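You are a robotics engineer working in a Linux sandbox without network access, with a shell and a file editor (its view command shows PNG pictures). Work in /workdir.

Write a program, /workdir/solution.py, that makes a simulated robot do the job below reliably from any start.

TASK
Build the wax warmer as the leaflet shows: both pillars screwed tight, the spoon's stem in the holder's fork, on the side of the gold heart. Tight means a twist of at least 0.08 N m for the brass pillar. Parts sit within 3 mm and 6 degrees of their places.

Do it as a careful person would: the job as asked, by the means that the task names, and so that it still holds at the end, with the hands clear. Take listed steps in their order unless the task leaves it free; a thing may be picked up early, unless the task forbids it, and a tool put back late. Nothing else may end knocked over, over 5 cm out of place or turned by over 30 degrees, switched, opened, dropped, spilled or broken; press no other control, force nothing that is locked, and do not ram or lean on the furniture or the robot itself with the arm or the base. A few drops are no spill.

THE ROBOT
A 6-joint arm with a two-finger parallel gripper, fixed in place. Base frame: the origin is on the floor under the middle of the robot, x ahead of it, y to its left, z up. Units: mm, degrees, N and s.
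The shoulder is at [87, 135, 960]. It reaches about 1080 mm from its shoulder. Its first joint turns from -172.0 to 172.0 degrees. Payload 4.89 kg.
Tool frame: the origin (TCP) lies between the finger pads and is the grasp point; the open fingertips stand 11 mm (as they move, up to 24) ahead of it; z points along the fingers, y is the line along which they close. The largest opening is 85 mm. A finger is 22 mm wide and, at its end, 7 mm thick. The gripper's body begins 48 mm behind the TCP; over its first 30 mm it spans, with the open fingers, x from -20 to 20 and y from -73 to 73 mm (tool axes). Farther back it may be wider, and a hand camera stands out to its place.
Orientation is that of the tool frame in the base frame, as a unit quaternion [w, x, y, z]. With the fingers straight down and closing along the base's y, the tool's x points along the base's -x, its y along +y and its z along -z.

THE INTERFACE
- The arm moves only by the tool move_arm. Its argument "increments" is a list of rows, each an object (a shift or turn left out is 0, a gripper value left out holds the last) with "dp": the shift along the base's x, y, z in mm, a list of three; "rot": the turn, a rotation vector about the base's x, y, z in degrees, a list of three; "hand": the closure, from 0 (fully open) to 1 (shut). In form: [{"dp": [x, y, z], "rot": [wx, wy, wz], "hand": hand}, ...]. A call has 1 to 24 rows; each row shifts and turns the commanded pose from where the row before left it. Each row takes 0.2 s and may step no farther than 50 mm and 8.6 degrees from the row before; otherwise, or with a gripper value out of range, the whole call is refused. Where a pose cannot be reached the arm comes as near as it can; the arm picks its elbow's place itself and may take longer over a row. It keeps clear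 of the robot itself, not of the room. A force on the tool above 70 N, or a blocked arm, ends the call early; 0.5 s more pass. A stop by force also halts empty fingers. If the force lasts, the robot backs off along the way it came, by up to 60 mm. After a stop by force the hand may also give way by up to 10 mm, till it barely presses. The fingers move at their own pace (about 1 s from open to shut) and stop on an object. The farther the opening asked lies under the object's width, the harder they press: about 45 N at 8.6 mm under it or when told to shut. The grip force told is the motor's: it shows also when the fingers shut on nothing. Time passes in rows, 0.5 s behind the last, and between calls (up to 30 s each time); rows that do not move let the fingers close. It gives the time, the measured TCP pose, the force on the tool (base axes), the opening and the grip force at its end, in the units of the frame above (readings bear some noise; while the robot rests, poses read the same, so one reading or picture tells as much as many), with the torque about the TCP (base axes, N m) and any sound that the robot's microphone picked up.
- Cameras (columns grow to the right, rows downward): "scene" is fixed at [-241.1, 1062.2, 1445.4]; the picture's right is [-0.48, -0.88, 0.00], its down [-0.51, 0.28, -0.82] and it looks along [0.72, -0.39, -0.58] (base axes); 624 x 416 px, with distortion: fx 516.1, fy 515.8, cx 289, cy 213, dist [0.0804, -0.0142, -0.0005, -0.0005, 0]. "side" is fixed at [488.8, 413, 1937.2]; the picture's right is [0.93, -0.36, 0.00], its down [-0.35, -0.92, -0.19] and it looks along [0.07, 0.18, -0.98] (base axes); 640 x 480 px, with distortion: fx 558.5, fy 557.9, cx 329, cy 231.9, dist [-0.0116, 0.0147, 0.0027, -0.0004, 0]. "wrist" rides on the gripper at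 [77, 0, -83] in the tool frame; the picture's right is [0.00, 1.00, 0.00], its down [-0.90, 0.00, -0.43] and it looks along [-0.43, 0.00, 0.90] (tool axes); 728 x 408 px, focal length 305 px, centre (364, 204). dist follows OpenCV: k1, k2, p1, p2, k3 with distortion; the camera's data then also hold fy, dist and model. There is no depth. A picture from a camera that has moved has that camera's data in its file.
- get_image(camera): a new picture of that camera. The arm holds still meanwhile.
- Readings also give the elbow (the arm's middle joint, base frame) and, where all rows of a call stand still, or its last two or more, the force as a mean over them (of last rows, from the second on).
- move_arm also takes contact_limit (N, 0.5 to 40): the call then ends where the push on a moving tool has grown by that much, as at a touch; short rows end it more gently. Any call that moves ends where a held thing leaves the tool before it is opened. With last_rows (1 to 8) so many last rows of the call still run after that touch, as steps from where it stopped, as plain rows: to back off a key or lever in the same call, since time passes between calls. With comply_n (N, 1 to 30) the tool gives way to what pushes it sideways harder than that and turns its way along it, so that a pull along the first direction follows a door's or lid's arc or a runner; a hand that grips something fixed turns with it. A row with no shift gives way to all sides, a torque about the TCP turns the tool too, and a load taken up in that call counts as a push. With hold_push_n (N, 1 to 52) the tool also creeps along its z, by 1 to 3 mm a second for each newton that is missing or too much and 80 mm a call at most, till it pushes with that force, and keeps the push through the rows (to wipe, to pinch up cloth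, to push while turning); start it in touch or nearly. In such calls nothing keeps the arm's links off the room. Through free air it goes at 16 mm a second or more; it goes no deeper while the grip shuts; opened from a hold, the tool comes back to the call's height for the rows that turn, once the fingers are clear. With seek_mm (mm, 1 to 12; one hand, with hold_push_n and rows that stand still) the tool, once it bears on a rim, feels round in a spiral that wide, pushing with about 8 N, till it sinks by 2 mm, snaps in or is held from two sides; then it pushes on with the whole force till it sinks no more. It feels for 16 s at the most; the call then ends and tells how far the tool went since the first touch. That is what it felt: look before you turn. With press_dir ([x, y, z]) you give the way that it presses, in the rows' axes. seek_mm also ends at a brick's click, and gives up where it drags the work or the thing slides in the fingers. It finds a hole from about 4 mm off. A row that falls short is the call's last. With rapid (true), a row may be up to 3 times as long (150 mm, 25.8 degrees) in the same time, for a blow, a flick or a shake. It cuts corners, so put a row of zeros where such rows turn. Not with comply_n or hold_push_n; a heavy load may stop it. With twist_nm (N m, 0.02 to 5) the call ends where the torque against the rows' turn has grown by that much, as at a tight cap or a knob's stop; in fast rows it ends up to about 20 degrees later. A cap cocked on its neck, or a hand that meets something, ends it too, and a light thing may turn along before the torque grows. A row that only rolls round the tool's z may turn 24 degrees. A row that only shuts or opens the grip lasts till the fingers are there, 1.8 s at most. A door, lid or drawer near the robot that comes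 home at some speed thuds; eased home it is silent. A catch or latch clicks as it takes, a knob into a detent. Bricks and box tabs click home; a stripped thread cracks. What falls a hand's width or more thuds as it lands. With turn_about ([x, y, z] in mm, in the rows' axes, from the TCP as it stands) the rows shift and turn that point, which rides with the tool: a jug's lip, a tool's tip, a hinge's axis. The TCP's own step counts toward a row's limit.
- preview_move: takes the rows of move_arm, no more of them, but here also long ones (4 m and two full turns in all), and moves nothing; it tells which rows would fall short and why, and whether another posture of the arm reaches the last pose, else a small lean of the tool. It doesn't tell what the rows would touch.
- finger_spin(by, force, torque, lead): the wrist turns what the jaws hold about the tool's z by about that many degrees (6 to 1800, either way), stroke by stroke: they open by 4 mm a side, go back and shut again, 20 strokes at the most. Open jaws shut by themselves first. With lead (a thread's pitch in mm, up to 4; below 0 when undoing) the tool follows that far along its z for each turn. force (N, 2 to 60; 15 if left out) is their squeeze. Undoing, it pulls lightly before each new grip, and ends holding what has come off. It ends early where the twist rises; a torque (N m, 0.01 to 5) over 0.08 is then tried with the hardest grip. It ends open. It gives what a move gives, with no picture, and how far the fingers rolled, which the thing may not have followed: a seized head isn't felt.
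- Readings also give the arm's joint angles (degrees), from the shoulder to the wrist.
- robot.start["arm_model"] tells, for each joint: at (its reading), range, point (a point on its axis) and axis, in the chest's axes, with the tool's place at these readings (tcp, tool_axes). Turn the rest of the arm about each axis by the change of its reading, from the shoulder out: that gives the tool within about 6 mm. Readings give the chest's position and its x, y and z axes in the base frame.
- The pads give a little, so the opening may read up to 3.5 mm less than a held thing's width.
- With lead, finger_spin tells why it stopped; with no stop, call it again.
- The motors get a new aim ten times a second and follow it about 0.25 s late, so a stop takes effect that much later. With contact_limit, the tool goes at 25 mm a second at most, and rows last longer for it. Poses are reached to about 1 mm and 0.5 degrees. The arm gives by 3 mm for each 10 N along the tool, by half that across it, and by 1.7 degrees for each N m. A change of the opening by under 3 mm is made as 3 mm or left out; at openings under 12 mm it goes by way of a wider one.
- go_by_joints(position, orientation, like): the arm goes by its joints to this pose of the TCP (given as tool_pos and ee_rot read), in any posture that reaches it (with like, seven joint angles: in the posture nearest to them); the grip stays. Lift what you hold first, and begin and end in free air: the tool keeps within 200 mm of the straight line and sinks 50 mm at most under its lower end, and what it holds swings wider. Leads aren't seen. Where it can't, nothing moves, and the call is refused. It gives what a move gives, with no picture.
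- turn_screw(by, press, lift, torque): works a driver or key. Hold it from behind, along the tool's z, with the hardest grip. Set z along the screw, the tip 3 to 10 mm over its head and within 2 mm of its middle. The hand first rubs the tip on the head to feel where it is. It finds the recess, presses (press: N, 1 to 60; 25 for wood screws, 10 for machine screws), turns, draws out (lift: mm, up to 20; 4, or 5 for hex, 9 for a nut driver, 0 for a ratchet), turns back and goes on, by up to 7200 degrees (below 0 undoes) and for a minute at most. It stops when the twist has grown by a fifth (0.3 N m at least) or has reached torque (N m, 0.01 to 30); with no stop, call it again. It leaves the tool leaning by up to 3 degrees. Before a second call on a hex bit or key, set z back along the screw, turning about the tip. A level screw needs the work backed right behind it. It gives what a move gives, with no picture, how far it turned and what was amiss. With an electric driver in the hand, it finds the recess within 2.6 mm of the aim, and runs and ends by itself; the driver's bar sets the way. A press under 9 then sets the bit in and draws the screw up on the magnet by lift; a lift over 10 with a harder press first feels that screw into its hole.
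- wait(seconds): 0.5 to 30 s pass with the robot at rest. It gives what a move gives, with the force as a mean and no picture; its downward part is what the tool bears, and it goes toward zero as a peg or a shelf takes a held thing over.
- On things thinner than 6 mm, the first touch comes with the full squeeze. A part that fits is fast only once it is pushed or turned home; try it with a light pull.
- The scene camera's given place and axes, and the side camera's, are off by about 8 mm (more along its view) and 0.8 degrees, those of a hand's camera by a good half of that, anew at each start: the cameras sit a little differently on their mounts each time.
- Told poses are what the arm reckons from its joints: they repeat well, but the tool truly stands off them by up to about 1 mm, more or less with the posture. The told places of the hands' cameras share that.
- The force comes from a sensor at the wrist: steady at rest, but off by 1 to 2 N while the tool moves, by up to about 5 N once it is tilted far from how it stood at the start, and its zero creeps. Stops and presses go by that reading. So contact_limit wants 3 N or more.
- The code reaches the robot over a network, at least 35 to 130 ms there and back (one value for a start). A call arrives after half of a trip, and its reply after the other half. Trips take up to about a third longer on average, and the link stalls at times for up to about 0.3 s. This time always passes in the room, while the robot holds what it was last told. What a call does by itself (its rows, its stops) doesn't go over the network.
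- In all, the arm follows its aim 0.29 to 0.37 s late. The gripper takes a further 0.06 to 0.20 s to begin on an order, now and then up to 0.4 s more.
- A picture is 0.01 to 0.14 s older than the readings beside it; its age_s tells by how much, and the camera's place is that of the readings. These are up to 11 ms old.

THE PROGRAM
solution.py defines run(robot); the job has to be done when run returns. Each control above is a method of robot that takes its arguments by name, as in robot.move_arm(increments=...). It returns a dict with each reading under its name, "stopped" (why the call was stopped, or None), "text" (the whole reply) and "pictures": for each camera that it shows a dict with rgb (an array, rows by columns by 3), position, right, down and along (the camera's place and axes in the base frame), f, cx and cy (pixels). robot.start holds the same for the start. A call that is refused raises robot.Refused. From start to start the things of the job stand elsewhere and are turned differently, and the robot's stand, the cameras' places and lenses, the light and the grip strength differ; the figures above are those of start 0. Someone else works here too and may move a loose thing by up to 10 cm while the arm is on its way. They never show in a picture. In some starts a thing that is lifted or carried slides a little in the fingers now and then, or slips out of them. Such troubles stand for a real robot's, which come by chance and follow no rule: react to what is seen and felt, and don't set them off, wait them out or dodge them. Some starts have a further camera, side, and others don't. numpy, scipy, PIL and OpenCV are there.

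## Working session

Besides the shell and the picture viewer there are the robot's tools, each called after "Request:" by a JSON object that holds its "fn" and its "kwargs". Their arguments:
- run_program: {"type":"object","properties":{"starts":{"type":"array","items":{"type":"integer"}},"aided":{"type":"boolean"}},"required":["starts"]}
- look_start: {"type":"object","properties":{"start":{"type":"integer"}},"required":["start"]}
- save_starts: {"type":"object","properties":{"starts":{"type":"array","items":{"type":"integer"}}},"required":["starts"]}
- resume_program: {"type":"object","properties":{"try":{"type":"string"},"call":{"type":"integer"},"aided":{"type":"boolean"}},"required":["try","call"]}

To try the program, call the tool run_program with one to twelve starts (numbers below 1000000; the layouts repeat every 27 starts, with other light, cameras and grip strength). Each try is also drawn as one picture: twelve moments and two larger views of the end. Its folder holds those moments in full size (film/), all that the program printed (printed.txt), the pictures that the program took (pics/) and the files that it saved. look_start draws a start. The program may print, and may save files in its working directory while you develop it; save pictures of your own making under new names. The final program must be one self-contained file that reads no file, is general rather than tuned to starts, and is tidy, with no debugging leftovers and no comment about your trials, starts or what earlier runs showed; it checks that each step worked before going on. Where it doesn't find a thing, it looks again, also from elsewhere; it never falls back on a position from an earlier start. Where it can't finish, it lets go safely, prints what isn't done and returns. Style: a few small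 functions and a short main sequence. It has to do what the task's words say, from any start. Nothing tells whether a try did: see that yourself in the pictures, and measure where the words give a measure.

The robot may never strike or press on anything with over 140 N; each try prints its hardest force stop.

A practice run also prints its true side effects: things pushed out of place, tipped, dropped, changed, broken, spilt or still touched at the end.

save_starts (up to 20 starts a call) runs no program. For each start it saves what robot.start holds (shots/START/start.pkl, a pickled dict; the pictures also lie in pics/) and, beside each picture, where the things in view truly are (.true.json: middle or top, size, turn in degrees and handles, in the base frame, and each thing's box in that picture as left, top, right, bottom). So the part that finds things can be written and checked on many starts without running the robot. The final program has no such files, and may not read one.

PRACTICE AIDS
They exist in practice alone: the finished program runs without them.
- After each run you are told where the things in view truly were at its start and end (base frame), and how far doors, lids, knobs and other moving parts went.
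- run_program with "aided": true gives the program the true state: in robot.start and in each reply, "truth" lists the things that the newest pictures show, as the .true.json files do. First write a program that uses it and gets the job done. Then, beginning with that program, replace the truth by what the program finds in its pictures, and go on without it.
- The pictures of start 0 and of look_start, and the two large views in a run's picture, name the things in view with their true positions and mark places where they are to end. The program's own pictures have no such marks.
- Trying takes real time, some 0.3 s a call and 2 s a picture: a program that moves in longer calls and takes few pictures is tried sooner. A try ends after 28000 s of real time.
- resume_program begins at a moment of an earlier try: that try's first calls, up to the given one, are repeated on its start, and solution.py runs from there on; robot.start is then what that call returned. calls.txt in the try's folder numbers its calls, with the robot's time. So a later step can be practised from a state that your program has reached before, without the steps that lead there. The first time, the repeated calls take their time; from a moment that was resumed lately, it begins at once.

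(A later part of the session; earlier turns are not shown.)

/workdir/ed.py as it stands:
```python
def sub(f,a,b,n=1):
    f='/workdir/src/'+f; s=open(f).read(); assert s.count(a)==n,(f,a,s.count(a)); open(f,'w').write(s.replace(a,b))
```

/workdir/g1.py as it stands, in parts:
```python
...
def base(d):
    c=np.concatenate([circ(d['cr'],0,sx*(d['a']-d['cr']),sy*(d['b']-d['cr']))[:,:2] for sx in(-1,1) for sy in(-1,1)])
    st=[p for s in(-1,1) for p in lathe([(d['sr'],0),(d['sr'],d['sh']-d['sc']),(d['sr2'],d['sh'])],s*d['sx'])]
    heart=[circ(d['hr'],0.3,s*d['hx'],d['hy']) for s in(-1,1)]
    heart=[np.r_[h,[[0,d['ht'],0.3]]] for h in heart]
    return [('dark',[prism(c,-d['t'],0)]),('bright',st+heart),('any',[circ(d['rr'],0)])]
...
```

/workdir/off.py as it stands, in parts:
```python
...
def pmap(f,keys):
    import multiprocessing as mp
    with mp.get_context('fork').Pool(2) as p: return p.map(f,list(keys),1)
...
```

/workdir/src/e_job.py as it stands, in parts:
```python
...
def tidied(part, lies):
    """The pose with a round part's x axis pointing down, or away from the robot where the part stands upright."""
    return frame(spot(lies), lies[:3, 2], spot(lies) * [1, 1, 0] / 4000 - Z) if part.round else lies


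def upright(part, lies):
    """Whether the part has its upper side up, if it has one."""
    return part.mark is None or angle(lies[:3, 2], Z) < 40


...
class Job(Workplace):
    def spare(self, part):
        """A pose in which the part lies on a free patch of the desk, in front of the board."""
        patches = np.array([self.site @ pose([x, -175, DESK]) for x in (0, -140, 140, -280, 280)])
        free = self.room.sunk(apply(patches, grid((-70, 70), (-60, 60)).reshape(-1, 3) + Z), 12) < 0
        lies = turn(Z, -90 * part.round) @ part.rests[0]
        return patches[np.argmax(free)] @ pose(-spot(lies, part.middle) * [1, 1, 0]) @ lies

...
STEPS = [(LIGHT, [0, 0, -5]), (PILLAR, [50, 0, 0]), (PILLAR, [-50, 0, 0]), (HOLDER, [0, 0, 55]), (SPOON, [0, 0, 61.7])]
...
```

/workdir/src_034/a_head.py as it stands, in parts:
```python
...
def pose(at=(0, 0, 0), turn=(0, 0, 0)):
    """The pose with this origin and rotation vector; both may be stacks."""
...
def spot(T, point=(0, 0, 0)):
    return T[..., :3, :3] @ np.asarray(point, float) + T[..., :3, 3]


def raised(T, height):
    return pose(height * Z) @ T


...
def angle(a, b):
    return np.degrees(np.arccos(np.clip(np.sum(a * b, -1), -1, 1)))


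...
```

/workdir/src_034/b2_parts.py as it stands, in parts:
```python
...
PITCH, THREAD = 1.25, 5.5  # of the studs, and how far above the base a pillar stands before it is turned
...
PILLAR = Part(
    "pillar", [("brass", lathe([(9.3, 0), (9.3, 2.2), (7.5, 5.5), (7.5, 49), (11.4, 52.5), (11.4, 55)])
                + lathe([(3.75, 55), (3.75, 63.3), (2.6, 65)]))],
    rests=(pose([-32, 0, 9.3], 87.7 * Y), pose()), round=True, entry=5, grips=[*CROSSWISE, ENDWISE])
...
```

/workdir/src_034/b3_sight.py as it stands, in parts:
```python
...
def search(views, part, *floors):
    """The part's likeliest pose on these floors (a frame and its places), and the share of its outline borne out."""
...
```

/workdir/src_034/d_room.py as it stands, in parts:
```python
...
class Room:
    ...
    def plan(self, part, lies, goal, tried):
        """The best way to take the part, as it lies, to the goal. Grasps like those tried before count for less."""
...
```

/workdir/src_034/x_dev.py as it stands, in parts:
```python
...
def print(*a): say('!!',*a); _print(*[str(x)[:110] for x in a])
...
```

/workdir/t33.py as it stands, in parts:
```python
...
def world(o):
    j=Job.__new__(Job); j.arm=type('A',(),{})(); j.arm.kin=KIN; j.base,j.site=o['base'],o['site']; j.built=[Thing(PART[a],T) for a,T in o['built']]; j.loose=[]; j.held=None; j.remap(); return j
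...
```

```bash
cd /workdir; cat src/b2_parts.py; cat t46.py; cat build.sh
```

```text
# ---------------------------------------------------------------- the parts and the workplace

Grip = namedtuple("Grip", "tools worth width shut")
Mark = namedtuple("Mark", "colour points around least")  # where a colour stands out, and by how much at the least


def grip(width, holds, pitches, depths, shut=0, worth=0):
    """Ways to hold a part where it is this wide, as tool poses in its frame, and what each is worth.

    A hold is a frame midway between the pads, with z along the fingers and y across them; the first lies best.
    The fingers lean about y by a pitch, their tips reach past the hold by a depth, and they close to shut.
    """
    hold, pitch, depth = map(np.array, zip(*product(holds, pitches, depths)))
    tools = hold @ turn(Y, pitch) @ pose(np.outer(depth - fingertip(width), Z), np.zeros((len(depth), 3)))
    astray = abs(norm(spot(hold), axis=1) - norm(spot(holds[0])))
    return Grip(tools, worth + 3.5 * np.sqrt(depth) - 0.15 * astray, width, shut)


def steep(width, holds, shut=0):
    """Grips for a part that lies upside down: from where a hold's x points, with the pads' corners past the hold."""
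    return [grip(width, [hold @ pose(depth * Z, -pitch * Y) @ pose(-11 * X) for hold in holds], [0], [0], shut,
                 worth=2 * depth) for pitch in (50, 46, 42) for depth in (7, 5.5, 4, 2.5, 1.5)]


def righting(grip):
    """The grip, worth the less the farther the hand would have to lean to lay the part the right way up."""
    tilt = angle(grip.tools[:, :3, 2], -Z)
    return grip._replace(worth=grip.worth - 0.1 * tilt - 0.5 * np.maximum(tilt - 100, 0))


@dataclass(eq=False)
class Part:
    name: str
    looks: list  # (colour, pieces): outlines that show against their surroundings
    hidden: list = field(default_factory=list)  # pieces that take room but show no sure outline
    rests: tuple = (pose(),)  # how it may lie on a flat top, the usual way first
    enough: float = 0.42  # the share of its outline that shows at the least where it is there
    round: bool = False  # alike all round its z axis
    entry: float = 0  # how far above its place it may first touch
    grips: list = ()
    rescues: list = ()  # grips for when it has fallen over
    mark: Mark = None  # what only its upper side shows

    def __post_init__(self):
        self.pieces = [piece for _, pieces in self.looks for piece in pieces] + self.hidden
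        self.corners = np.concatenate(self.pieces)
        self.middle = (self.corners.min(0) + self.corners.max(0)) / 2
        self.size = np.ptp(self.corners, axis=0).max()
        self.top = np.concatenate(self.looks[0][1])[:, 2].mean()  # the height of its first outline
        self.grips = [self.sifted(grip) for grip in self.grips]
        self.fallen = self  # the same part at any attitude, known by its whole silhouette
        if self.rescues:
            self.fallen = replace(self, looks=[(self.looks[0][0], self.pieces)], hidden=[],
                                  grips=map(righting, self.rescues), rescues=())

    def sifted(self, grip):
        """The grip without those tool poses at which the pads would meet a wider place, or the palm the part."""
        x, y, z = apply(inv(grip.tools), self.corners).T
        wider = (abs(x) < 13) & (abs(y) > grip.width / 2 + 0.5) & (z < fingertip(grip.width) + 2)
        keep = ~np.any(wider | (abs(x) < 25) & (z < -40), 0)
        return grip._replace(tools=grip.tools[keep], worth=grip.worth[keep])


ALL_ROUND = range(0, 360, 15)

BASE = Part("base", [
    ("dark", prism(np.concatenate([circle(12, 0, x, y) for x in (-58, 58) for y in (-30.5, 30.5)]), -16, 0)),
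    ("bright", paired(lathe([(4, 0), (4, 8), (2.9, 10)], 50))
     + [np.r_[circle(4.6, 0.3, x, -29.7), [(0, -41, 0.3)]] for x in (-4.4, 4.4)])])

LIGHT = Part(
    "tea light", [("pale", [circle(19, 16, count=36)])], lathe([(19, 0), (19, 16)]), enough=0.6, round=True, entry=5,
    grips=[grip(38, turn(Z, ALL_ROUND) @ frame([0, 0, 11.5], -Z, X), range(-45, 46, 15), (4.5, 2.5), shut=34.5)],
    rescues=[grip(38, turn(Z, ALL_ROUND) @ frame([0, 0, 9], -Z, X), ALL_ROUND, (5, 2.5), shut=34.5),
             *steep(38, turn(Z, ALL_ROUND) @ frame([4, 0, 7], Z, X), shut=34.5)],
    mark=Mark("fine", cloud(*[np.linspace(-1.5, 1.5, 7)] * 2, (16, 17, 18)), circle(7, 16), 0.008))  # wick

PITCH, THREAD = 1.25, 5.5  # of the studs, and how far above the base a pillar stands before it is turned
CROSSWISE = [grip(width, [turn(Z, roll) @ frame([0, 0, z], X, side)
                          for z in heights for roll in range(-42, 43, 7) for side in (Z, -Z)],
                  range(-40, 41, 10), (7.5, 6, 4.5, 3), worth=worth)
             for width, heights, worth in ((15, (27, 21, 34, 15, 40), 0), (22.8, (53,), -7))]
ENDWISE = grip(65, [frame([0, y, 32.5], X, side) for y in (0, -6, 6) for side in (Y, -Y)],
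               range(-40, 41, 8), (7, 5), worth=-12)
PILLAR = Part(
    "pillar", [("brass", lathe([(9.3, 0), (9.3, 2.2), (7.5, 5.5), (7.5, 49), (11.4, 52.5), (11.4, 55)])
                + lathe([(3.75, 55), (3.75, 63.3), (2.6, 65)]))],
    rests=(pose([-32, 0, 9.3], 87.7 * Y), pose()), round=True, entry=5, grips=[*CROSSWISE, ENDWISE])


def plate(*heights):
    """The holder's ring, eyes, fork arm and leaf."""
    leaf = (-5, 22), (5, 22), (-8.8, 32), (8.8, 32), (-5.6, 40.7), (5.6, 40.7), (0, 46.4)
    return (tube(17.7, 24, heights) + paired(tube(4.5, 11.5, heights, 50, 12) + box((22, 42), (-7, 7), heights))
            + box((-6.3, 6.3), (-46.5, -22), heights) + prism(leaf, *heights))


PRONG = np.r_[cloud((2.8, 6.3), (-2.8, 2.8), (0, 8)), cloud((5.3, 6.3), (-2.8, 2.8), [12])]
RING = turn(Z, range(45, 360, 90)) @ frame([0, 0, 2.5], -Z, X)
EYES = [turn(Z, half) @ pose(50 * X, spin * Z) @ frame([0, 0, 2.5], -Z, side)
        for half in (0, 180) for spin in (0, -20, 20) for side in (X, -X)]
HOLDER = Part(
    "holder", [("brass", plate(5))], plate(0, 5) + moved(pose(-43.7 * Y), paired([PRONG])), entry=10,
    grips=[grip(48, RING, range(-24, 25, 8), (6, 4, 2, 1)), grip(23, EYES, range(-32, 33, 8), (6, 4, 2), worth=-6)],
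    rescues=[grip(48, RING, ALL_ROUND, (6, 2)), grip(23, EYES, ALL_ROUND, (6, 2)),
             grip(12.6, [frame([0, -42, z], -Z, side) for z in (3, 6) for side in (Y, -Y)], ALL_ROUND, (8, 5, 2)),
             grip(17.6, [frame([0, 36, 2.5], -Z, side) for side in (Y, -Y)], ALL_ROUND, (6, 2, 1), worth=-3),
             grip(5, [frame([x, y, 2.5], X, side) for x, y in ((50, 0), (-50, 0), (0, 37)) for side in (Y, -Y)],
                  ALL_ROUND, (8, 4), worth=-3),
             *steep(23, [frame([50 * side, 0, 2.5], Z, side * X) for side in (1, -1)])],
    mark=Mark("wine", *(cloud((-3.5, -2, 2, 3.5), (y - 1.5, y, y + 1.5), [5]) for y in (-42, -31)), 0.055))  # fork


def handle(rolls):
    return [turn(Y, roll) @ frame([0, y, 0], -Z, side) for y in (-68, -80, -92) for roll in rolls for side in (Y, -Y)]


BOWL = [turn(Z, spin) @ frame([0, 0, -0.8], -Z, side) for spin in range(-45, 46, 15) for side in (Y, -Y)]
SPOON = Part(
    "spoon", [("red", moved(turn(X, 90), lathe([(1.8, 20), (1.8, 55)])
                            + lathe([(3.7, 55), (6, 58), (6, 103), (4.3, 110)]))), ("wine", [circle(15.6)])],
    lathe([(8, -14), (17, -1.7)]) + lathe([(21, -1.7), (21, 0)]), rests=(pose([0, 0, 14], 4 * X),), entry=13,
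    grips=[grip(12, handle(range(-48, 49, 12)), range(-30, 31, 10), (7, 5, 3.5, 2.3)),
           grip(42, BOWL, range(-40, 41, 10), (6, 4, 2.5), worth=-5)],
    rescues=[grip(12, handle(ALL_ROUND), range(-75, 76, 15), (6, 3)),
             grip(42, BOWL, range(-75, 76, 15), (8, 5), worth=-10),
             *steep(12, turn(Y, range(-24, 25, 8)) @ frame([0, -95, 0], Z, -Y))],
    mark=Mark("wine", circle(6, -1.5), circle(18.5), 0.3))  # wax

# The workplace, from the middle of the base's top: x along the studs, y away from the robot.
DESK, BOARD = -25, -16
BASE_HEIGHT = 775  # roughly, above the floor
STANDS = (box((-300, 300), (-95, 95), (DESK, BOARD))
          + paired(box((52, 79), (22, 51), (BOARD, -6)) + box((52, 79), (-51, -22), (BOARD, -6)))
          + moved(pose([165, 19, 0]), paired(box((35, 65), (-15, 16), (BOARD, -8))
                                             + box((-10, 10), (33, 44), (BOARD, -8))))
          + lathe([(24, BOARD), (24, 2)], 266, 55) + box((250, 282), (9, 18), (BOARD, 2))
          + lathe([(3, BOARD), (3, -8)], -220, 8) + lathe([(3, BOARD), (3, -8)], -151, 42))
BACKDROP = ([box((-610, -178), (y, 400), [1.4 * (y - 112)])[0] for y in range(105, 290, 7)]  # leaflet
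            + box((-157, 15), (199, 400), (0, 31)) + box((-146, 6), (210, 400), (0, 43))  # note tray
            + lathe([(127, 0), (127, 60)], 185, 281) + lathe([(110, 0), (110, 105)], 185, 281)  # carousel
            + lathe([(55, 0), (55, 135)], 385, 276) + box((440, 700), (195, 400), (0, 45))  # pens, tape
            + box((-610, 700), (345, 500), (0, 150)))

from t33 import *
o=PV('036_start18',78).o; j=world(o); goal=j.base@pose([0,0,61.7])
T0=o['base']@pose([312.6,14.8,-7.8],[61.6,5.,161.6])
def d(T,p): return 'none' if p.grasp is None else 'w%.0f width %g open %g lean %.0f'%(p.worth,p.grip.width,p.opening,angle((T@p.grasp)[:3,2],-Z))
def one(k):
    rng=np.random.default_rng(k); m=spot(T0,SPOON.middle); T=pose(m+rng.normal(0,.7,3)*(k>0),rng.normal(0,1.2,3)*(k>0))@pose(-m)@T0
    return ' | '.join(d(T,p) for p in (j.room.plan(SPOON,T,goal,[]),j.room.plan(SPOON,T,j.spare(SPOON),[]),j.room.plan(SPOON,T,raised(T,100),[]),j.room.plan(SPOON.fallen,T,raised(T,100),[]),j.room.plan(SPOON.fallen,T,raised(T,40),[])))
print('goal | spare | ordinary up100 | fallen up100 | fallen up40')
for l in pmap(one,range(8)): print(l)
#!/bin/bash
# ./build.sh [final]
cd /workdir
if [ "$1" = final ]; then cat src/[a-e]*.py | grep -v '#dev$' > solution.py; else cat src/[a-e]*.py > solution.py; echo >> solution.py; cat src/x_dev.py >> solution.py; fi
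python3 -c "exec(open('solution.py').read())" && wc -l solution.py
```

```bash
cd /workdir; cat src/d_room.py; cat t33.py; cat t44.py; cat off.py
```

```text
# ---------------------------------------------------------------- room for the hand

CAMERA = frame([77, 0, -84], [-0.431, 0, 0.902], Y)
BODY = (box((-22, 22), (-45, 45), (-100, -45)) + box((63, 100), (-25, 25), (-117, -80))
        + box((-56, 66), (-19, 19), (-121, -82)) + prism(circle(43, count=8), -90, -190))
WRIST = np.concatenate([circle(radius, z, count=10) for radius, z in ((90, 0), (80, -60), (45, -110))])
GAPS = {11: 0, 5: -5}  # how much wider than a part the fingers open to take it, and what that is worth
RELEASE = 22  # and to let it go
OPEN = 85
MARGINS = {1: 0, 2: 4, 4: 8, 7: 10, 12: 11}  # room round the hand in mm, and what it is worth
Plan = namedtuple("Plan", "worth grasp goal grip opening", defaults=[-np.inf] + [None] * 4)


def hand(*openings):
    """Points all over the gripper, in the tool frame."""
    pieces = BODY + [piece for opening in openings for piece in fingers(opening)]
    lines = [np.linspace(piece[:, None], piece[None], 6).reshape(-1, 3) for piece in pieces]
    return np.unique(np.concatenate(lines).round(1), axis=0)


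def backed(tool, distance=40):
    """The tool drawn back from what it holds: half upwards, half along its fingers."""
    tool = tool.copy()
    tool[..., :3, 3] += distance * unit(Z - tool[..., :3, 2])
    return tool


def lean(tools):
    """What it costs to have the fingers lean from the vertical."""
    tilt = angle(tools[..., :3, 2], -Z)
    return np.where(tilt < 75, (tilt / 25) ** 2, np.inf)


class Room:
    """How high things stand round the site, on a millimetre grid, once for each of the margins."""

    def __init__(self, kin, site, pieces):
        self.kin, self.to_grid = kin, pose([750, 600, 0]) @ inv(site)
        heights = np.full((1100, 1500), DESK, np.float32)
        for piece in sorted(moved(self.to_grid, pieces), key=lambda piece: piece[:, 2].max()):
            cv2.fillConvexPoly(heights, cv2.convexHull(np.int32(piece[:, :2].round())), float(piece[:, 2].max()))
        self.heights = {margin: cv2.dilate(heights, disc(margin)) for margin in MARGINS}

    def sunk(self, points, margin):
        """For each of a stack of point sets, how deep it lies under the heights."""
        x, y, z = apply(self.to_grid, points).T
        return np.max(self.heights[margin][np.int32(y + 0.5).clip(0, 1099), np.int32(x + 0.5).clip(0, 1499)] - z, 0)

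    def body(self, tools, points):
        """The points (tool frame) and the wrist at each tool pose, and whether the arm gets there."""
        joints, reached = self.kin.inverse(tools)
        wrist = (self.kin.forward(joints)[1][:, 3:5, None] + WRIST).reshape(len(tools), -1, 3)
        return np.concatenate([apply(tools, points), wrist], 1), reached

    def ease(self, tools, points):
        """How well each tool pose would do: roomy and upright is good, and -inf stands for not at all."""
        ease = np.full(len(tools), -np.inf)
        free = np.flatnonzero((lean(tools) < np.inf) & (self.sunk(apply(tools, points[points[:, 2] > 5]), 1) < 0))
        for batch in np.array_split(free, len(free) // 200 + 1) if len(free) else []:
            (low, reached), (high, left) = (self.body(T, points) for T in (tools[batch], backed(tools[batch])))
            swept = np.concatenate([low, 0.7 * low + 0.3 * high], 1)
            for margin, worth in MARGINS.items():
                ease[batch[reached & left & (self.sunk(swept, margin) < 0)]] = worth
        return ease - lean(tools)

    def plan(self, part, lies, goal, tried):
        """The best way to take the part, as it lies, to the goal. Grasps like those tried before count for less."""
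        goals = goal @ turn(Z, np.arange(0, 360, 15 if part.round else 360))
        best, roomy = Plan(), max(MARGINS.values())
        for grip, gap in product(part.grips, GAPS):
            takes, worth = lies @ grip.tools, grip.worth + GAPS[gap]
            for change in (inv(grasp) @ grip.tools for grasp in tried):
                worth -= 2.5 * (norm(spot(change), axis=1) + norm(turn_of(change), axis=1) / 2 < 8)
            to_come = roomy - np.min([lean(goal @ grip.tools) for goal in goals], 0)
            hopeful = worth + roomy - lean(takes) + to_come > best.worth
            worth[~hopeful] = -np.inf
            worth[hopeful] += self.ease(takes[hopeful], hand(grip.width, grip.width + gap))
            points = hand(grip.width, grip.width + RELEASE)
            for k in np.argsort(-worth - to_come)[:30]:
                if worth[k] + to_come[k] > best.worth:
                    total = worth[k] + self.ease(goals @ grip.tools[k], points)
                    if total.max() > best.worth:
                        best = Plan(total.max(), grip.tools[k], goals[np.argmax(total)], grip, grip.width + gap)
        return best


from t32 import *
def world(o):
    j=Job.__new__(Job); j.arm=type('A',(),{})(); j.arm.kin=KIN; j.base,j.site=o['base'],o['site']; j.built=[Thing(PART[a],T) for a,T in o['built']]; j.loose=[]; j.held=None; j.remap(); return j
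KIN=Kinematics(pickle.load(open(sorted(glob.glob('shots/*/start.pkl'))[0],'rb')))
off.err=off.rel=lambda *a:''
def case(k):
    r,n,name,s0,t0=k
    views=[PV(r,i) for i in (n-2,n-1,n)]; o=views[-1].o; part=PART[name]; j=world(o)
    tr=[t for v in views for t in v.o['truth'] if name in t['name'] and (name!='spoon' or 'holder' not in t['name'])]
    if not tr: return '-'
    tr=tr[-1]
    l=[l for l in open(R(r)+'/log.txt') if f'/p{n}]   inspect' in l][0]; m=re.search(r'd\[(.*?)\] r\[(.*?)\]',l)
    g=o['base']@pose(np.array(m[1].split(),float),np.array(m[2].split(),float))
    t=time.time(); th=j.recognise(views,part,g,True)
    if not th: return '%s %d %s NONE true tilt %d'%(r,n,name,tr['tilt'])
    T=tidied(*th); p=j.room.plan(th.part,T,raised(T,100),[]) if th.part is not part else None
    return '%s %d %s %s e%s tilt %.0f/%d z%s %.0fs'%(r,n,name,'FALLEN' if p else 'ord',(spot(T,part.middle)-tr['centre']).round(1),angle(T[:3,2],Z),tr['tilt'],T[:2,2].round(1),time.time()-t)+(
        '' if not p else ' noplan' if p.grasp is None else ' w %.0f width %g lean %.0f alpha %.0f'%(p.worth,p.grip.width,angle((T@p.grasp)[:3,2],-Z),angle(p.grasp[:3,2],-Z)))
if __name__=='__main__':
    from collections import Counter
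    c=Counter(); D=[]
    for k in cases('02[2-7]_start*'):
        c[k[0],k[2]]+=1
        if c[k[0],k[2]]<=(4 if k[2]=='tea light' else 2): D.append(k)
    for l in pmap(case,D): print(l)
"""share of resting poses after a drop for which there is no grasp"""
from t33 import *
from scipy.optimize import minimize
import sys
OS=[PV(r,n).o for r,n in (('033_start101',69),('031_start16',100),('029_start7',78),('030_start1',60))]
def dense(part):
    pts=[np.linspace(p[:,None],p[None],4).reshape(-1,3) for p in part.pieces]
    return np.unique((np.concatenate(pts)/1.5).round()*1.5,axis=0) if 0 else np.concatenate([part.corners]+[np.linspace(p[:len(p)//2],p[len(p)//2:][:len(p)//2],5).reshape(-1,3) for p in part.pieces])
def one(a):
    name,seed=a; part=PART[name]; rng=np.random.default_rng(seed); o=dict(OS[seed%4]); 
    n={'tea light':0,'pillar':2,'holder':3,'spoon':4}[name]
    o['built']=[(p.name,o['base']@pose(at)) for p,at in STEPS[:n]]; j=world(o)
    side=1 if name in('holder','spoon') else -1
    x,y=side*rng.uniform(-60,330),rng.uniform(-140,140)
    rest=part.rests[0] if name!='tea light' or seed%3 else pose([0,0,19],90*Y)
    T0=j.site@pose([x,y,0],rng.uniform(0,360)*Z)@pose(-spot(rest,part.middle)*[1,1,0])@rest
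    pts=dense(part); com=part.middle if name!='spoon' else np.array([0,-25,-3.]); c=spot(T0,com)
    def at(v):
        T=pose(c,[v[0],v[1],0])@pose(-c)@T0; return raised(T,float(j.room.sunk(apply(T,pts)[None],1)[0]))
    r=minimize(lambda v:spot(at(v),com)[2],[0,0],method='Nelder-Mead',options=dict(initial_simplex=[[0,0],[3,0],[0,3]],maxfev=120,xatol=.2,fatol=.05))
    T=at(r.x); L=inv(j.site)@T
    if norm(r.x)>35 or spot(L,part.middle)[2]>30: return None
    goal=j.base@pose(STEPS[n][1]); ok=0
    for k in range(3):
        m=spot(T,part.middle); Tn=tidied(part,pose(m+rng.normal(0,.6,3),rng.normal(0,1,3))@pose(-m)@T)
        if upright(part,Tn) and (j.room.plan(part,Tn,goal,[]).grasp is not None or j.room.plan(part,Tn,j.spare(part),[]).grasp is not None) or j.room.plan(part.fallen,Tn,raised(Tn,100),[]).grasp is not None: return True,k
    return False,seed,spot(L,part.middle).round(),turn_of(L).round()
if __name__=='__main__':
  for name in sys.argv[2:]:
    t=time.time(); res=[r for r in pmap(one,[(name,s) for s in range(int(sys.argv[1]))]) if r]
    bad=[r for r in res if not r[0]]; print(name,len(res),'stuck',len(bad),'needed retries',sum(r[0] and r[1]>0 for r in res),'%.0fs'%(time.time()-t))
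    for b in bad[:12]: print('   ',*b[1:])
"""offline harness"""
import glob,pickle,sys,time,os
os.environ['OMP_NUM_THREADS']='1';os.environ['OPENBLAS_NUM_THREADS']='1'
for f in sorted(glob.glob('/workdir/src/[a-e]*.py')): exec(compile(open(f).read(),f,'exec'))
from mont import mont
cv2.setNumThreads(1)
np.set_printoptions(precision=2,suppress=True,linewidth=190)
RUNS={int(r.split('start')[1]):r for r in sorted(glob.glob('runs/01[123]_start*'),key=lambda r:int(r.split('start')[1]))}
NOM=frame([77,0,-84],[-0.431,0,0.902],Y)
def O(r,n): return pickle.load(open(f'{r}/{n}.pkl','rb'))
def V(r,n,mount=pose()):
    o=O(r,n); v=View(o['pictures']['wrist'],mount); v.rgb=o['pictures']['wrist']['rgb']; v.o=o
    v.cover(moved(o['tool'],fingers(o['opening'])),4 if mount[0,3] else 22); return v
def truth(r,name):
    s={}
    for n in('survey0','survey1','survey2'):
        for t in O(r,n)['truth']:
            if t['name'].endswith(name): s[tuple(np.round(t['centre']))]=t
    return list(s.values())
def draw(v,items,S=3,pad=12,crop=True):
    im=v.rgb[...,::-1].copy(); im[v.clear<.5]=im[v.clear<.5]//2+np.uint8([70,0,0]); A=[]
    im=cv2.resize(im,None,fx=S,fy=S,interpolation=cv2.INTER_CUBIC)
    for part,T in items:
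        for c,p in part.looks:
            W,P,_=v.outline(moved(T,p)); P=P[v.shows(W)]; A.append(P)
            for u in P:
                x,y=np.round((u+.5)*S-.5).astype(int); im[y:y+1+(S>2),x:x+1+(S>2)]=(255,255,0)
    A=np.concatenate(A)
    if not crop or not len(A): return im
    lo=np.maximum((A.min(0)-pad)*S,0).astype(int); hi=((A.max(0)+pad)*S).astype(int)
    return im[lo[1]:hi[1],lo[0]:hi[0]]
def pmap(f,keys):
    import multiprocessing as mp
    with mp.get_context('fork').Pool(2) as p: return p.map(f,list(keys),1)
def say(*a): print(*a)

PART={p.name:p for p in(SPOON,HOLDER,LIGHT,PILLAR,BASE)}
def R(n): return f'/workdir/runs/{n}' if 'start' in n else sorted(glob.glob(f'/workdir/runs/{n}*'))[0]
def PV(r,n,mount=None):
    o=O(R(r),f'p{n}'); M=o['mount'] if mount is None else mount; v=View(o['pictures']['wrist'],M,moved(o['tool'],fingers(o['opening'])),1 if spot(M).any() else 7); v.rgb=o['pictures']['wrist']['rgb']; v.o=o
    return v
def show(r,n,S=1,crop=False,base=True,extra=()):
    v=PV(r,n); o=v.o; it=[(BASE,o['base'])]*base+[(PART[a],T) for a,T in o['built']+o['loose']]+list(extra)
    if o['held']: it.append((PART[o['held'][0]],o['tool']@o['held'][1]))
    return draw(v,it,S,crop=crop)
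import re
def inspections(pat='02[0-2]_start*'):
    out=[]
    for d in sorted(glob.glob('/workdir/runs/'+pat)):
        if not os.path.exists(d+'/log.txt'): continue
        for l in open(d+'/log.txt'):
            m=re.search(r'/p(\d+)\]   inspect (\D+) ([\d.]+) e\[(.*?)\] tilt (\d+)/(\d+) d\[(.*?)\] r\[(.*?)\]',l)
            if m and float(m[3])>PART[m[2]].enough: out.append((os.path.basename(d),int(m[1]),m[2],float(m[3]),int(m[6]),np.array(m[7].split(),float),np.array(m[8].split(),float)))
    return out
def inspected(k):
    r,n,name,s,tilt,d,rv=k; views=[PV(r,i) for i in(n-2,n-1,n)]
    return views,PART[name],fit(views,PART[name],views[0].o['base']@pose(d,rv),reaches=(3,2,2))[0]
```

```bash
cd /workdir; cat src/a_head.py src/b3_sight.py; cat src/x_dev.py
```

```text
"""Builds the wax warmer: the tea light, two pillars screwed tight, the holder, and the spoon in its fork.

The parts are found by fitting their outlines to pictures from the wrist camera. Each one is looked at, moved or
tightened, and looked at again, until the pictures show it in its place.
"""

from collections import namedtuple
from contextlib import suppress
from dataclasses import dataclass, field, replace
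from itertools import chain, islice, product

import cv2
import numpy as np
from scipy.ndimage import gaussian_filter, gaussian_filter1d, map_coordinates, maximum_filter1d
from scipy.spatial import ConvexHull
from scipy.spatial.transform import Rotation

X, Y, Z = np.eye(3)


class Trouble(Exception):
    """A step did not go as it should have."""


class Stuck(Exception):
    """A step has failed too often."""


# ---------------------------------------------------------------- poses (4 x 4, mm and degrees)

def pose(at=(0, 0, 0), turn=(0, 0, 0)):
    """The pose with this origin and rotation vector; both may be stacks."""
    turn = np.asarray(turn, float)
    T = np.tile(np.eye(4), turn.shape[:-1] + (1, 1))
    T[..., :3, :3] = Rotation.from_rotvec(turn, degrees=True).as_matrix()
    T[..., :3, 3] = at
    return T


def turn(axis, angle):
    return pose(turn=np.multiply.outer(angle, axis))


def turn_of(T):
    return Rotation.from_matrix(T[..., :3, :3]).as_rotvec(degrees=True)


def frame(at, z, x):
    """The pose whose z axis is z and whose x axis is nearest to x."""
    return pose(at, Rotation.align_vectors([z, x], [Z, X], [np.inf, 1])[0].as_rotvec(degrees=True))


def apply(T, points):
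    return np.asarray(points, float) @ np.swapaxes(T[..., :3, :3], -1, -2) + T[..., None, :3, 3]


def spot(T, point=(0, 0, 0)):
    return T[..., :3, :3] @ np.asarray(point, float) + T[..., :3, 3]


def raised(T, height):
    return pose(height * Z) @ T


def unit(vectors):
    return vectors / (norm(vectors, axis=-1, keepdims=True) + 1e-9)


def angle(a, b):
    return np.degrees(np.arccos(np.clip(np.sum(a * b, -1), -1, 1)))


inv, norm = np.linalg.inv, np.linalg.norm


# ---------------------------------------------------------------- sight

# Weights on the logarithms of red, green and blue: steps in these sums are free of exposure and colour cast.
COLOURS = {"dark": (0, -0.3, 0), "bright": (0, 0.3, 0), "pale": (-0.75, 0, 1),
           "brass": (-0.5, 1.1, -0.6), "red": (1, -1.6, 0.6), "wine": (0.45, -0.9, 0.27)}

SURE, CLEAR, LIKELY, FAINT, NOTHING = 0.66, 0.55, 0.45, 0.35, 0.2  # shares of an outline that the pictures bear out


class View:
    """A picture, with its camera's pose and what is in the way: the fingers (with a margin in mm), and patches."""

    def __init__(self, picture, mount=pose(), fingers=(), margin=1):
        self.fingers = [ConvexHull(piece).equations - [0, 0, 0, margin] for piece in fingers]
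        self.camera = frame(picture["position"], picture["along"], picture["right"]) @ mount
        self.focal, self.centre = picture["f"], np.array([picture["cx"], picture["cy"]])
        self.bulge = picture.get("dist", [0])[0]
        logs = cv2.GaussianBlur(np.log(np.float32(picture["rgb"]) + 12), (0, 0), 0.6)
        self.shades = {colour: logs @ np.float32(weights) for colour, weights in COLOURS.items()}
        glint = np.clip((cv2.blur(picture["rgb"][..., 1], (3, 3)) - 170.0) / 40, 0, 1)
        closed = cv2.morphologyEx(self.shades["brass"], cv2.MORPH_CLOSE, disc(6))
        self.shades["brass"] += glint * (closed - self.shades["brass"])
        self.shades["fine"] = abs(self.shades["dark"] - cv2.medianBlur(self.shades["dark"], 5))
        self.clear = np.pad(np.ones(np.subtract(logs.shape[:2], 8), np.float32), 4)

    def project(self, points):
        local = apply(inv(self.camera), points)
        flat = local[..., :2] / np.maximum(local[..., 2:], 5)
        return flat * (1 + self.bulge * np.sum(flat ** 2, -1, keepdims=True)) * self.focal + self.centre

    def shows(self, points):
        shown = sample(self.clear, self.project(points)) > 0.5
        for faces in self.fingers:
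            near, far = (at @ faces[:, :3].T + faces[:, 3] for at in (spot(self.camera), points))
            crossing = near / (near - far + 1e-12)
            shown &= np.where(far < near, crossing, 0).max(-1) > np.where(far < near, 1, crossing).min(-1)
        return shown

    def cover(self, pieces, margin=4):
        for piece in pieces:
            hull = cv2.convexHull(np.int32(self.project(piece)))
            cv2.fillConvexPoly(self.clear, hull, 0)
            cv2.polylines(self.clear, [hull], True, 0, 2 * margin)
        return self

    def outline(self, pieces):
        """Points on the pieces' joint silhouette, their pixels, and the outward normals there."""
        points = np.concatenate(pieces)
        pixels = self.project(points)
        corner, size = pixels.min(0) - 4, np.ptp(pixels, axis=0) + 8
        zoom = min(3, 1200 / size.max())
        inside = np.zeros(np.int32(size[::-1] * zoom) + 1, np.uint8)
        drawn, ends, done = np.float32((pixels - corner) * zoom), [], 0
        for piece in pieces:
            hull = done + cv2.convexHull(drawn[done:done + len(piece)], returnPoints=False)[:, 0]
            cv2.fillConvexPoly(inside, np.int32(drawn[hull] * 16), 1, shift=4)
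            ends += zip(hull, [*hull[1:], hull[0]])
            done += len(piece)
        first, last = np.transpose(ends)
        run = np.r_[0, np.cumsum(norm(pixels[last] - pixels[first], axis=1))]
        edge, part = np.divmod(np.interp(np.arange(0.1, run[-1], 2), run, np.arange(len(run))), 1)
        first, last = first[np.int32(edge)], last[np.int32(edge)]
        normals = unit((pixels[last] - pixels[first]) @ [[0, -1], [1, 0]])
        points = points[first] + part[:, None] * (points[last] - points[first])
        pixels = self.project(points)
        keep = ~sample(inside, (pixels + np.multiply.outer([0.8, 2], normals) - corner) * zoom).any(0)
        return points[keep], pixels[keep], normals[keep]

    def edges(self, colour, pixels, normals, reach):
        """How far along each normal the colour ends, and how plain that edge is (0 to 1)."""
        offsets = np.arange(-reach - 1, reach + 1.1, 0.25)
        profiles = sample(self.shades[colour], pixels[:, None] + offsets[:, None] * normals[:, None])
        slopes = -4 * gaussian_filter1d(profiles, 2.5, axis=1, order=1, mode="nearest")
        best = np.argmax(slopes * np.exp(-0.4 * (offsets / reach) ** 2), axis=1)
        return offsets[best], np.clip(slopes[np.arange(len(best)), best] / 0.04 - 0.3, 0, 1)


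def disc(radius):
    return cv2.getStructuringElement(cv2.MORPH_ELLIPSE, (2 * radius + 1,) * 2)


def sample(image, pixels):
    return map_coordinates(image, [pixels[..., 1], pixels[..., 0]], order=1)


def fit(views, part, guess, slack=(30, 30), reaches=(8, 6, 4, 3, 2, 2), calibrate=False):
    """Moves the part from the guess (slack: mm, degrees) till its outlines lie on the pictures' edges.

    Returns its pose and the share of its outline that is borne out. With calibrate, the views' cameras
    move as well, all alike on their mounts. The unknowns are the part's shift and turn, the camera's,
    and for each outline how much blur swells it.
    """
    T, swells = guess, np.eye(len(part.looks))
    stiffness = 1 / np.r_[np.repeat([*slack, *((10, 2) if calibrate else (1e-4, 1e-4))], 3), [0.4] * len(swells)]
    for reach in reaches:
        middle, rows = spot(T, part.middle), []
        for view in views:
            for swell, (colour, pieces) in zip(swells, part.looks):
                points, pixels, normals = view.outline(moved(T, pieces))
                local = apply(inv(view.camera), points)
                pull = np.c_[view.focal * normals, np.sum(normals * (view.centre - pixels), 1)] / local[:, 2:]
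                push = pull @ view.camera[:3, :3].T
                rows.append(np.c_[push, np.radians(np.cross(points - middle, push)),
                                  -pull, -np.radians(np.cross(local, pull)), np.tile(swell, (len(points), 1)),
                                  np.transpose(view.edges(colour, pixels, normals, reach)), view.shows(points)])
        rows = np.concatenate(rows)
        J, (offsets, plain, clear) = rows[:, :-3], rows[:, -3:].T
        strayed, step = np.zeros((2, len(stiffness)))
        strayed[:6] = np.r_[middle - spot(guess, part.middle), turn_of(T @ inv(guess))]
        for scale in reach * np.array([1, 0.5, 0.3, 0.3]):
            weights = clear * plain / (1 + ((offsets - J @ step) / scale) ** 2) ** 2 / reach
            step = np.linalg.solve(J.T * weights @ J + np.diag(stiffness ** 2),
                                   J.T * weights @ offsets - stiffness ** 2 * strayed)
        T = pose(middle + step[:3], step[3:6]) @ pose(-middle) @ T
        for view in views if calibrate else []:
            view.camera = view.camera @ pose(step[6:9], step[9:12])
    return T, np.sum(clear * plain * (np.abs(offsets - J @ step) < 1)) / np.sum(np.maximum(clear, 0.1))


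def sightings(views, part, rest, floor, places):
    """Yields poses at which the part, at this rest on the floor, looks like the pictures: the best first.

    The places are a grid of points on the floor, in its frame and 2 mm apart.
    """
    height = np.concatenate(moved(rest, part.looks[0][1]))[:, 2].mean()
    points = apply(floor, places + height * Z)
    pixels = [view.project(points) for view in views]
    weights = [view.shows(points) / norm(points - spot(view.camera), axis=-1) ** 12 for view in views]
    total = np.sum(weights, 0)
    yaws = np.arange(0, 360, 360 if part.round and rest[2, 2] > 0.9 else 10)
    scores = np.zeros((len(yaws), *total.shape), np.float32)
    for colour, pieces in part.looks:
        plan = sum(sample(view.shades[colour], at) * weight for view, at, weight in zip(views, pixels, weights))
        plan = plan / np.maximum(total, 1e-60)
        plan = np.float32(np.where(total > 0, plan, np.median(plan[total > 0])))
        for score, yaw in zip(scores, yaws):
            inside = np.zeros((131, 131), np.float32)
            for piece in moved(turn(Z, yaw) @ rest, pieces):
                cv2.fillConvexPoly(inside, cv2.convexHull(np.int32(piece[:, :2] * 8 + 65 * 16)), 1, shift=4)
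            inside, around = (mask / mask.sum() for mask in (inside, cv2.dilate(inside, disc(4)) - inside))
            mean, square = (cv2.filter2D(plan ** power, -1, (inside + around) / 2) for power in (1, 2))
            score += cv2.filter2D(plan, -1, inside - around) / np.sqrt(square - mean ** 2 + 0.05 ** 2)
    best = scores.max(0) * (total > 0)
    while best.max() > 0:
        cell = np.unravel_index(np.argmax(best), best.shape)
        yield floor @ pose(places[cell], yaws[np.argmax(scores[:, *cell])] * Z) @ rest
        best[norm(places - places[cell], axis=-1) < 10 + part.size / 5] = 0


def marked(views, part, lies):
    """Whether the mark of the part's upper side shows at this pose: from -1 (no) over 0 (can't tell) to 1 (yes)."""
    views = [view for view in views if angle(lies[:3, 2], unit(spot(view.camera) - spot(lies))) < 78]
    if part.mark is None or not views:
        return 0
    at, around = ([sample(view.shades[part.mark.colour], view.project(apply(lies, points))) for view in views]
                  for points in (part.mark.points, part.mark.around))
    return np.clip(np.mean(np.max(at, 1) - np.median(around, 1)) / part.mark.least - 1, -1, 1)


def grid(xs, ys):
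    return np.stack(np.meshgrid(np.arange(*xs, 2.0), np.arange(*ys, 2.0), [0]), -1)[:, :, 0]


def best_fit(views, part, guess, tries=14):
    """Like fit, but also from poses round the best one so far, some of them turned end for end."""
    random = np.random.default_rng(0)
    best, best_support = guess, 0
    for k in range(tries):
        middle = spot(best, part.middle)
        shake = random.normal(0, [4, 4, 4, 14, 14, 4]) * (k > 1)
        start = pose(middle + shake[:3], shake[3:]) @ turn(Z, 180 * (k % 4 == 1)) @ pose(-middle) @ best
        T, support = fit(views, part, start, reaches=(10, 8, 6, 4, 3, 3, 2, 2)[3 * (k % 3 == 0):])
        if support > best_support and abs(T[2, 2] - guess[2, 2]) < 0.7 and abs(T[2, 3] - guess[2, 3]) < 30:
            best, best_support = T, support
    return best, best_support


def search(views, part, *floors):
    """The part's likeliest pose on these floors (a frame and its places), and the share of its outline borne out."""
    best = None, 0
    for guess in chain(*[islice(sightings(views, part, rest, *floor), 5) for floor in floors for rest in part.rests]):
        showing = [view for view in views if view.shows(apply(guess, [part.middle]))[0]] or views
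        best = max(best, best_fit(showing, part, guess), key=lambda found: found[1])
        if best[1] > SURE:
            break
    return best


def filled(views, colour, cells):
    """For each cell, how well the pictures agree that a small thing of this colour is there (0 to 1)."""
    votes = []
    for view in views:
        shade = np.maximum(view.shades[colour], np.percentile(view.shades[colour], 20))
        shade = sample(cv2.morphologyEx(shade, cv2.MORPH_TOPHAT, disc(35)), view.project(cells))
        votes.append(np.where(view.shows(cells), np.clip(shade / 0.25, 0.1, 1), 0.5))
    return np.prod(votes, 0) ** (2 / len(views))


def tumbles(views, part, floor, count=20000):
    """Yields poses at any attitude above this point that the part's colour fills in the pictures: the best first."""
    reach, random = part.size, np.random.default_rng(0)
    cells = floor + np.moveaxis(np.mgrid[-reach:reach:3, -reach:reach:3, 0:reach + 40:3], 0, -1)
    hull = filled(views, part.looks[0][0], cells)
    inner = random.permutation(np.concatenate([0.8 * piece + 0.2 * piece.mean(0) for piece in part.pieces]))[:80]
    middles = random.normal(random.choice(cells.reshape(-1, 3), count, p=hull.ravel() ** 2 / np.sum(hull ** 2)), 8)
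    poses = pose(middles, Rotation.random(count, random).as_rotvec(degrees=True)) @ pose(-part.middle)

    def fill(poses):
        return map_coordinates(blurred, (apply(poses, inner) - cells[0, 0, 0]).T / 3, order=1).mean(0)

    for spread in np.geomspace(8, 1, 8):
        blurred = gaussian_filter(hull, spread / 6)
        poses = poses[np.argsort(-fill(poses))[:len(poses) // 2]]
        for _ in range(int(24 / spread)):
            shift, swing = random.normal(0, spread, (2, len(poses), 3))
            shaken = poses @ pose(part.middle + shift / 2, swing * 90 / part.size) @ pose(-part.middle)
            poses = np.where((fill(shaken) > fill(poses))[:, None, None], shaken, poses)
    while len(poses):
        best = poses[np.argmax(fill(poses))]
        yield best
        poses = poses[norm(apply(poses, inner) - apply(best, inner), axis=-1).mean(1) > 6]


def search_fallen(views, part, floor):
    """The part's likeliest pose at any attitude above this point, and the share of its silhouette borne out."""
    def best_of(guesses):
        fits = [fit(views, part.fallen, guess, (10, 15), (5, 4, 3, 2, 2)) for guess in guesses]
        return max(fits, key=lambda found: found[1] + 0.06 * marked(views, part, found[0]))

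    lies, pivot = best_of(islice(tumbles(views, part, floor), 10))[0], pose(part.top / 2 * Z)
    return best_of(lies @ pivot @ turn(Z, half) @ turn(Y, roll) @ inv(pivot)
                   for half in (0, 180) for roll in range(0, 360, 30))


import pickle, sys
np.set_printoptions(precision=2,suppress=True,linewidth=250)
DEV={'n':0,'truth':{},'job':None,'calls':0}
def say(*a):
    _print(f"[{DEV['calls']}/p{DEV['n']}]",*[('%.2f'%x if isinstance(x,float) else np.array(x) if isinstance(x,list) else x) for x in a],file=open('log.txt','a'),flush=True)
def brief(o):
    return ' | '.join(l for l in o['text'].split('\n') if not l.startswith(('chest','elbow','joints allow','ee_rot','joint angles','tool_pos','mean force','wrist_torque','time')))[:330].replace('the force on the tool changed by as much as was asked; the commanded pose now lies on the row\'s line, as far along as the tool got','CONTACT')
def rel(A,B,world=False):
    D=inv(A)@B
    if world: return 'd%s r%s'%((spot(B)-spot(A)).round(1),turn_of(B@inv(A)).round(1))
    return 'd%s r%s'%(spot(D).round(1),turn_of(D).round(1))
def err(part,T):
    if T is None: return 'none'
    c=[t for t in DEV['truth'].values() if part.name in t['name'] and (part is not SPOON or 'holder' not in t['name'])]
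    if not c: return 'at%s'%spot(T,part.middle).round(0)
    t=min(c,key=lambda t:norm(spot(T,part.middle)-t['centre'])+1e-3*(DEV['n']-t['n'])+5*(t['n']!=DEV['n']))
    return 'e%s tilt %.0f/%.0f'%((spot(T,part.middle)-t['centre']).round(1),angle(T[:3,2],Z),t['tilt'])
class spy:
    def __init__(s,r): s.r=r; s.start=r.start; s.Refused=r.Refused
    def __getattr__(s,name):
        def f(**k):
            o=getattr(s.r,name)(**k); DEV['calls']+=1
            if name=='get_image':
                DEV['n']+=1
                for t in o.get('truth',[]): t['n']=DEV['n']; DEV['truth'][t['name'],tuple(t['centre'])]=t
                j=sys._getframe(1).f_locals.get('self')
                if j is not None:
                    d=dict(o,tool=j.arm.tool,opening=j.arm.opening,mount=j.mount,base=j.base,site=j.site,held=j.held and (j.held.part.name,j.held.lies),
                       built=[(p.name,T) for p,T in j.built],loose=[(p.name,T) for p,T in j.loose],who=[sys._getframe(i).f_code.co_name for i in (2,3)])
                    pickle.dump(d,open(f"p{DEV['n']}.pkl",'wb'))
            elif name=='finger_spin': pass
            elif any(k.startswith(('sound','heard')) for k in o): say('   SOUND',brief(o))
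            return o
        return f
_print=print
def print(*a): say('!!',*a); _print(*[str(x)[:110] for x in a])
def summary(): _print('calls',DEV['calls'],'pics',DEV['n'])

DROPS={}
def meddle(job,plan):
    part=job.held.part
    if DROPS.get(part.name,0)<=0 or (part.mark and not part.rescues): return
    DROPS[part.name]-=1; rng=np.random.default_rng(int(job.arm.reply['time']*100)); go=job.arm.go
    def cut(*goals,**k):
        n=max(1,int(len(goals)*rng.uniform(.1,1.05))); say('  DROP',part.name,n,len(goals),spot(inv(job.base)@goals[min(n,len(goals))-1]@job.held.lies).round())
        rows=[];last=job.arm.aim
        for i,g in enumerate(goals[:n+1]):
            c=int(np.ceil(max(norm(spot(g)-spot(last))/20,norm(turn_of(g@inv(last)))/8.3,1)))
            rows+=[dict(dp=((spot(g)-spot(last))/c).tolist(),rot=(turn_of(g@inv(last))/c).tolist(),**({'hand':float(max(0,1-(job.arm.opening+8)/85))} if i>=n-1 else {}))]*c; last=g
        for f in range(0,len(rows),24): job.arm.note(job.robot.move_arm(increments=rows[f:f+24]))
        job.held=None; raise Trouble('dropped on purpose')
    job.arm.go=cut
    try: job.travel(raised(plan.goal@plan.grasp,part.entry+14))
    finally: job.arm.go=go
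```

```bash
cd /workdir; python3 - <<'E'
from ed import sub
sub('b2_parts.py',"grips=map(righting, self.rescues), rescues=())","grips=map(righting, self.grips + self.rescues), rescues=())")
sub('b2_parts.py',"rescues: list = ()  # grips for when it has fallen over","rescues: list = ()  # further grips for when it has fallen over")
E
time python3 t46.py; ls runs | sed 's/_start.*//' | uniq -c | tail -20; ls runs/*/log.txt | sed 's/.*start//; s/\/.*//' | awk '{print $1%27}' | sort -n | uniq -c | tr '\n' ';'
```

```text
goal | spare | ordinary up100 | fallen up100 | fallen up40
w10 width 12 open 17 lean 15 | w14 width 42 open 53 lean 24 | w21 width 42 open 53 lean 24 | w18 width 42 open 53 lean 24 | w18 width 42 open 53 lean 24
none | w20 width 42 open 53 lean 27 | w21 width 42 open 53 lean 22 | w18 width 42 open 53 lean 22 | w19 width 42 open 53 lean 27
none | w20 width 42 open 53 lean 29 | w22 width 42 open 53 lean 21 | w19 width 42 open 53 lean 21 | w19 width 42 open 53 lean 21
w14 width 12 open 17 lean 15 | w20 width 42 open 53 lean 27 | w21 width 42 open 53 lean 23 | w18 width 42 open 53 lean 23 | w18 width 42 open 53 lean 23
w24 width 12 open 23 lean 23 | w8 width 42 open 53 lean 25 | w21 width 12 open 23 lean 31 | w17 width 12 open 23 lean 31 | w23 width 12 open 23 lean 23
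w10 width 12 open 17 lean 15 | w15 width 42 open 47 lean 29 | w21 width 42 open 53 lean 25 | w18 width 42 open 53 lean 25 | w18 width 42 open 53 lean 25
none | w8 width 42 open 53 lean 24 | w20 width 42 open 53 lean 24 | w17 width 42 open 53 lean 24 | w17 width 42 open 53 lean 24
w10 width 12 open 17 lean 15 | w19 width 42 open 53 lean 27 | w19 width 42 open 53 lean 23 | w17 width 42 open 53 lean 27 | w17 width 42 open 53 lean 27
      1 017
      1 018
     12 019
      2 020
     12 021
      4 022
      1 023
      3 024
      3 025
      3 026
     12 027
      6 028
      6 029
      4 030
      3 031
     12 032
      1 033
     12 034
      3 035
      1 036
      2 0;      4 1;      4 2;      3 3;      4 4;      3 5;      3 6;      7 7;      2 8;      3 9;      4 10;      3 11;      4 12;      2 13;      1 14;      2 15;      3 16;      1 17;      3 18;      1 19;      4 20;      1 21;      1 22;      2 23;      2 24;      2 25;      1 26;
real	0m13.656s
user	0m23.819s
sys	0m0.693s
```

```bash
cd /workdir; cat > t47.py <<'E'
"""start poses of all parts in all layouts, with noise: is there a plan?"""
from t33 import *
C={}
for d in sorted(glob.glob('/workdir/runs/0[23]*_start*')):
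    if not os.path.exists(d+'/log.txt'): continue
    lay=int(d.split('start')[1])%27; seen=set(); L=open(d+'/log.txt').read().split('\n'); step=-1; first=False
    for l in L:
        m=re.match(r'\[\d+/p\d+\] (tea light|pillar|holder|spoon) 0$',l)
        if m: step+=1; first=True
        m=re.search(r'/p(\d+)\]   inspect (\D+) ([\d.]+) .*?d\[(.*?)\] r\[(.*?)\]',l)
        if m and first and step<5:
            first=False
            if float(m[3])>0.5 and os.path.exists(f'{d}/p{m[1]}.pkl'): C.setdefault((lay,step),[]).append((os.path.basename(d),int(m[1]),m[2],np.array(m[4].split(),float),np.array(m[5].split(),float)))
def one(key):
    r,n,name,d,rv=C[key][-1]; o=O(R(r),f'p{n}'); j=world(o); part=PART[name]; T0=o['base']@pose(d,rv)
    goal=raised(j.base@pose(STEPS[key[1]][1]),THREAD*(part is PILLAR)); out=[]
    for k in range(4):
        rng=np.random.default_rng(k); m=spot(T0,part.middle); T=tidied(part,pose(m+rng.normal(0,.7,3)*(k>0),rng.normal(0,1.2,3)*(k>0))@pose(-m)@T0)
        if not upright(part,T): p=j.room.plan(part.fallen,T,raised(T,100),[]); out.append('F%.0f'%p.worth); continue
        p=j.room.plan(part,T,goal,[]); s='g%.0f'%p.worth
        if p.worth<15:
            q=j.room.plan(part,T,j.spare(part),[]); s+='/s%.0f'%q.worth
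            if p.grasp is None and q.grasp is None: s+='/F%.0f'%j.room.plan(part.fallen,T,raised(T,100),[]).worth
        out.append(s)
    return key,name,'tilt %.0f'%angle(T0[:3,2],Z),out,r
keys=sorted(C); print(len(keys),'missing',[(l,s) for l in range(27) for s in range(5) if (l,s) not in C])
for key,name,t,out,r in pmap(one,keys):
    if any('/' in s or 'F' in s or 'inf' in s for s in out) or (name!='pillar' and float(t[5:])>25): print(key,name,t,out,r)
E
time python3 t47.py
```

```text
133 missing [(26, 3), (26, 4)]
(0, 1) pillar tilt 87 ['g-inf/s28', 'g-inf/s28', 'g-inf/s28', 'g-inf/s28'] 027_start27
(5, 0) tea light tilt 23 ['g27', 'g27', 'g-inf/s28', 'g27'] 027_start32
(6, 4) spoon tilt 9 ['g-inf/s26', 'g-inf/s26', 'g-inf/s25', 'g15/s26'] 027_start33
(7, 2) pillar tilt 88 ['g-inf/s32', 'g-inf/s32', 'g-inf/s32', 'g-inf/s32'] 030_start7
(7, 4) spoon tilt 6 ['g-inf/s25', 'g-inf/s26', 'g-inf/s26', 'g11/s25'] 030_start7
(9, 0) tea light tilt 27 ['g28', 'g28', 'g28', 'g28'] 027_start36
(9, 4) spoon tilt 4 ['g23', 'g13/s24', 'g11/s26', 'g23'] 027_start36
(13, 0) tea light tilt 63 ['F24', 'F24', 'F25', 'F24'] 028_start13
(13, 4) spoon tilt 1 ['g14/s26', 'g9/s26', 'g15', 'g18'] 028_start13
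(14, 2) pillar tilt 86 ['g-inf/s23', 'g-inf/s22', 'g-inf/s30', 'g-inf/s23'] 021_start14
(16, 0) tea light tilt 20 ['g-inf/s25', 'g-inf/s25', 'g-inf/s25', 'g-inf/s25'] 031_start16
(18, 4) spoon tilt 42 ['F18', 'F18', 'F19', 'F18'] 036_start18
(19, 2) pillar tilt 87 ['g-inf/s31', 'g-inf/s31', 'g-inf/s31', 'g-inf/s31'] 021_start19
(20, 1) pillar tilt 89 ['g16', 'g-inf/s29', 'g-inf/s29', 'g18'] 033_start101
(20, 3) holder tilt 2 ['g-inf/s-inf/F27', 'g-inf/s-inf/F28', 'g-inf/s-inf/F29', 'g-inf/s-inf/F27'] 033_start101
(21, 4) spoon tilt 10 ['g14/s25', 'g10/s25', 'g9/s25', 'g20'] 021_start21
(23, 0) tea light tilt 22 ['g-inf/s25', 'g-inf/s25', 'g-inf/s26', 'g-inf/s25'] 029_start23
(23, 1) pillar tilt 87 ['g7/s28', 'g7/s28', 'g-inf/s26', 'g-inf/s25'] 029_start23
(23, 2) pillar tilt 86 ['g11/s27', 'g11/s28', 'g9/s27', 'g11/s28'] 029_start23
(25, 4) spoon tilt 29 ['g19', 'g19', 'g-inf/s25', 'g23'] 028_start25
(26, 2) pillar tilt 97 ['g-inf/s28', 'g-inf/s28', 'g-inf/s28', 'g-inf/s28'] 022_start26
real	2m11.385s
user	4m4.209s
sys	0m6.595s
```

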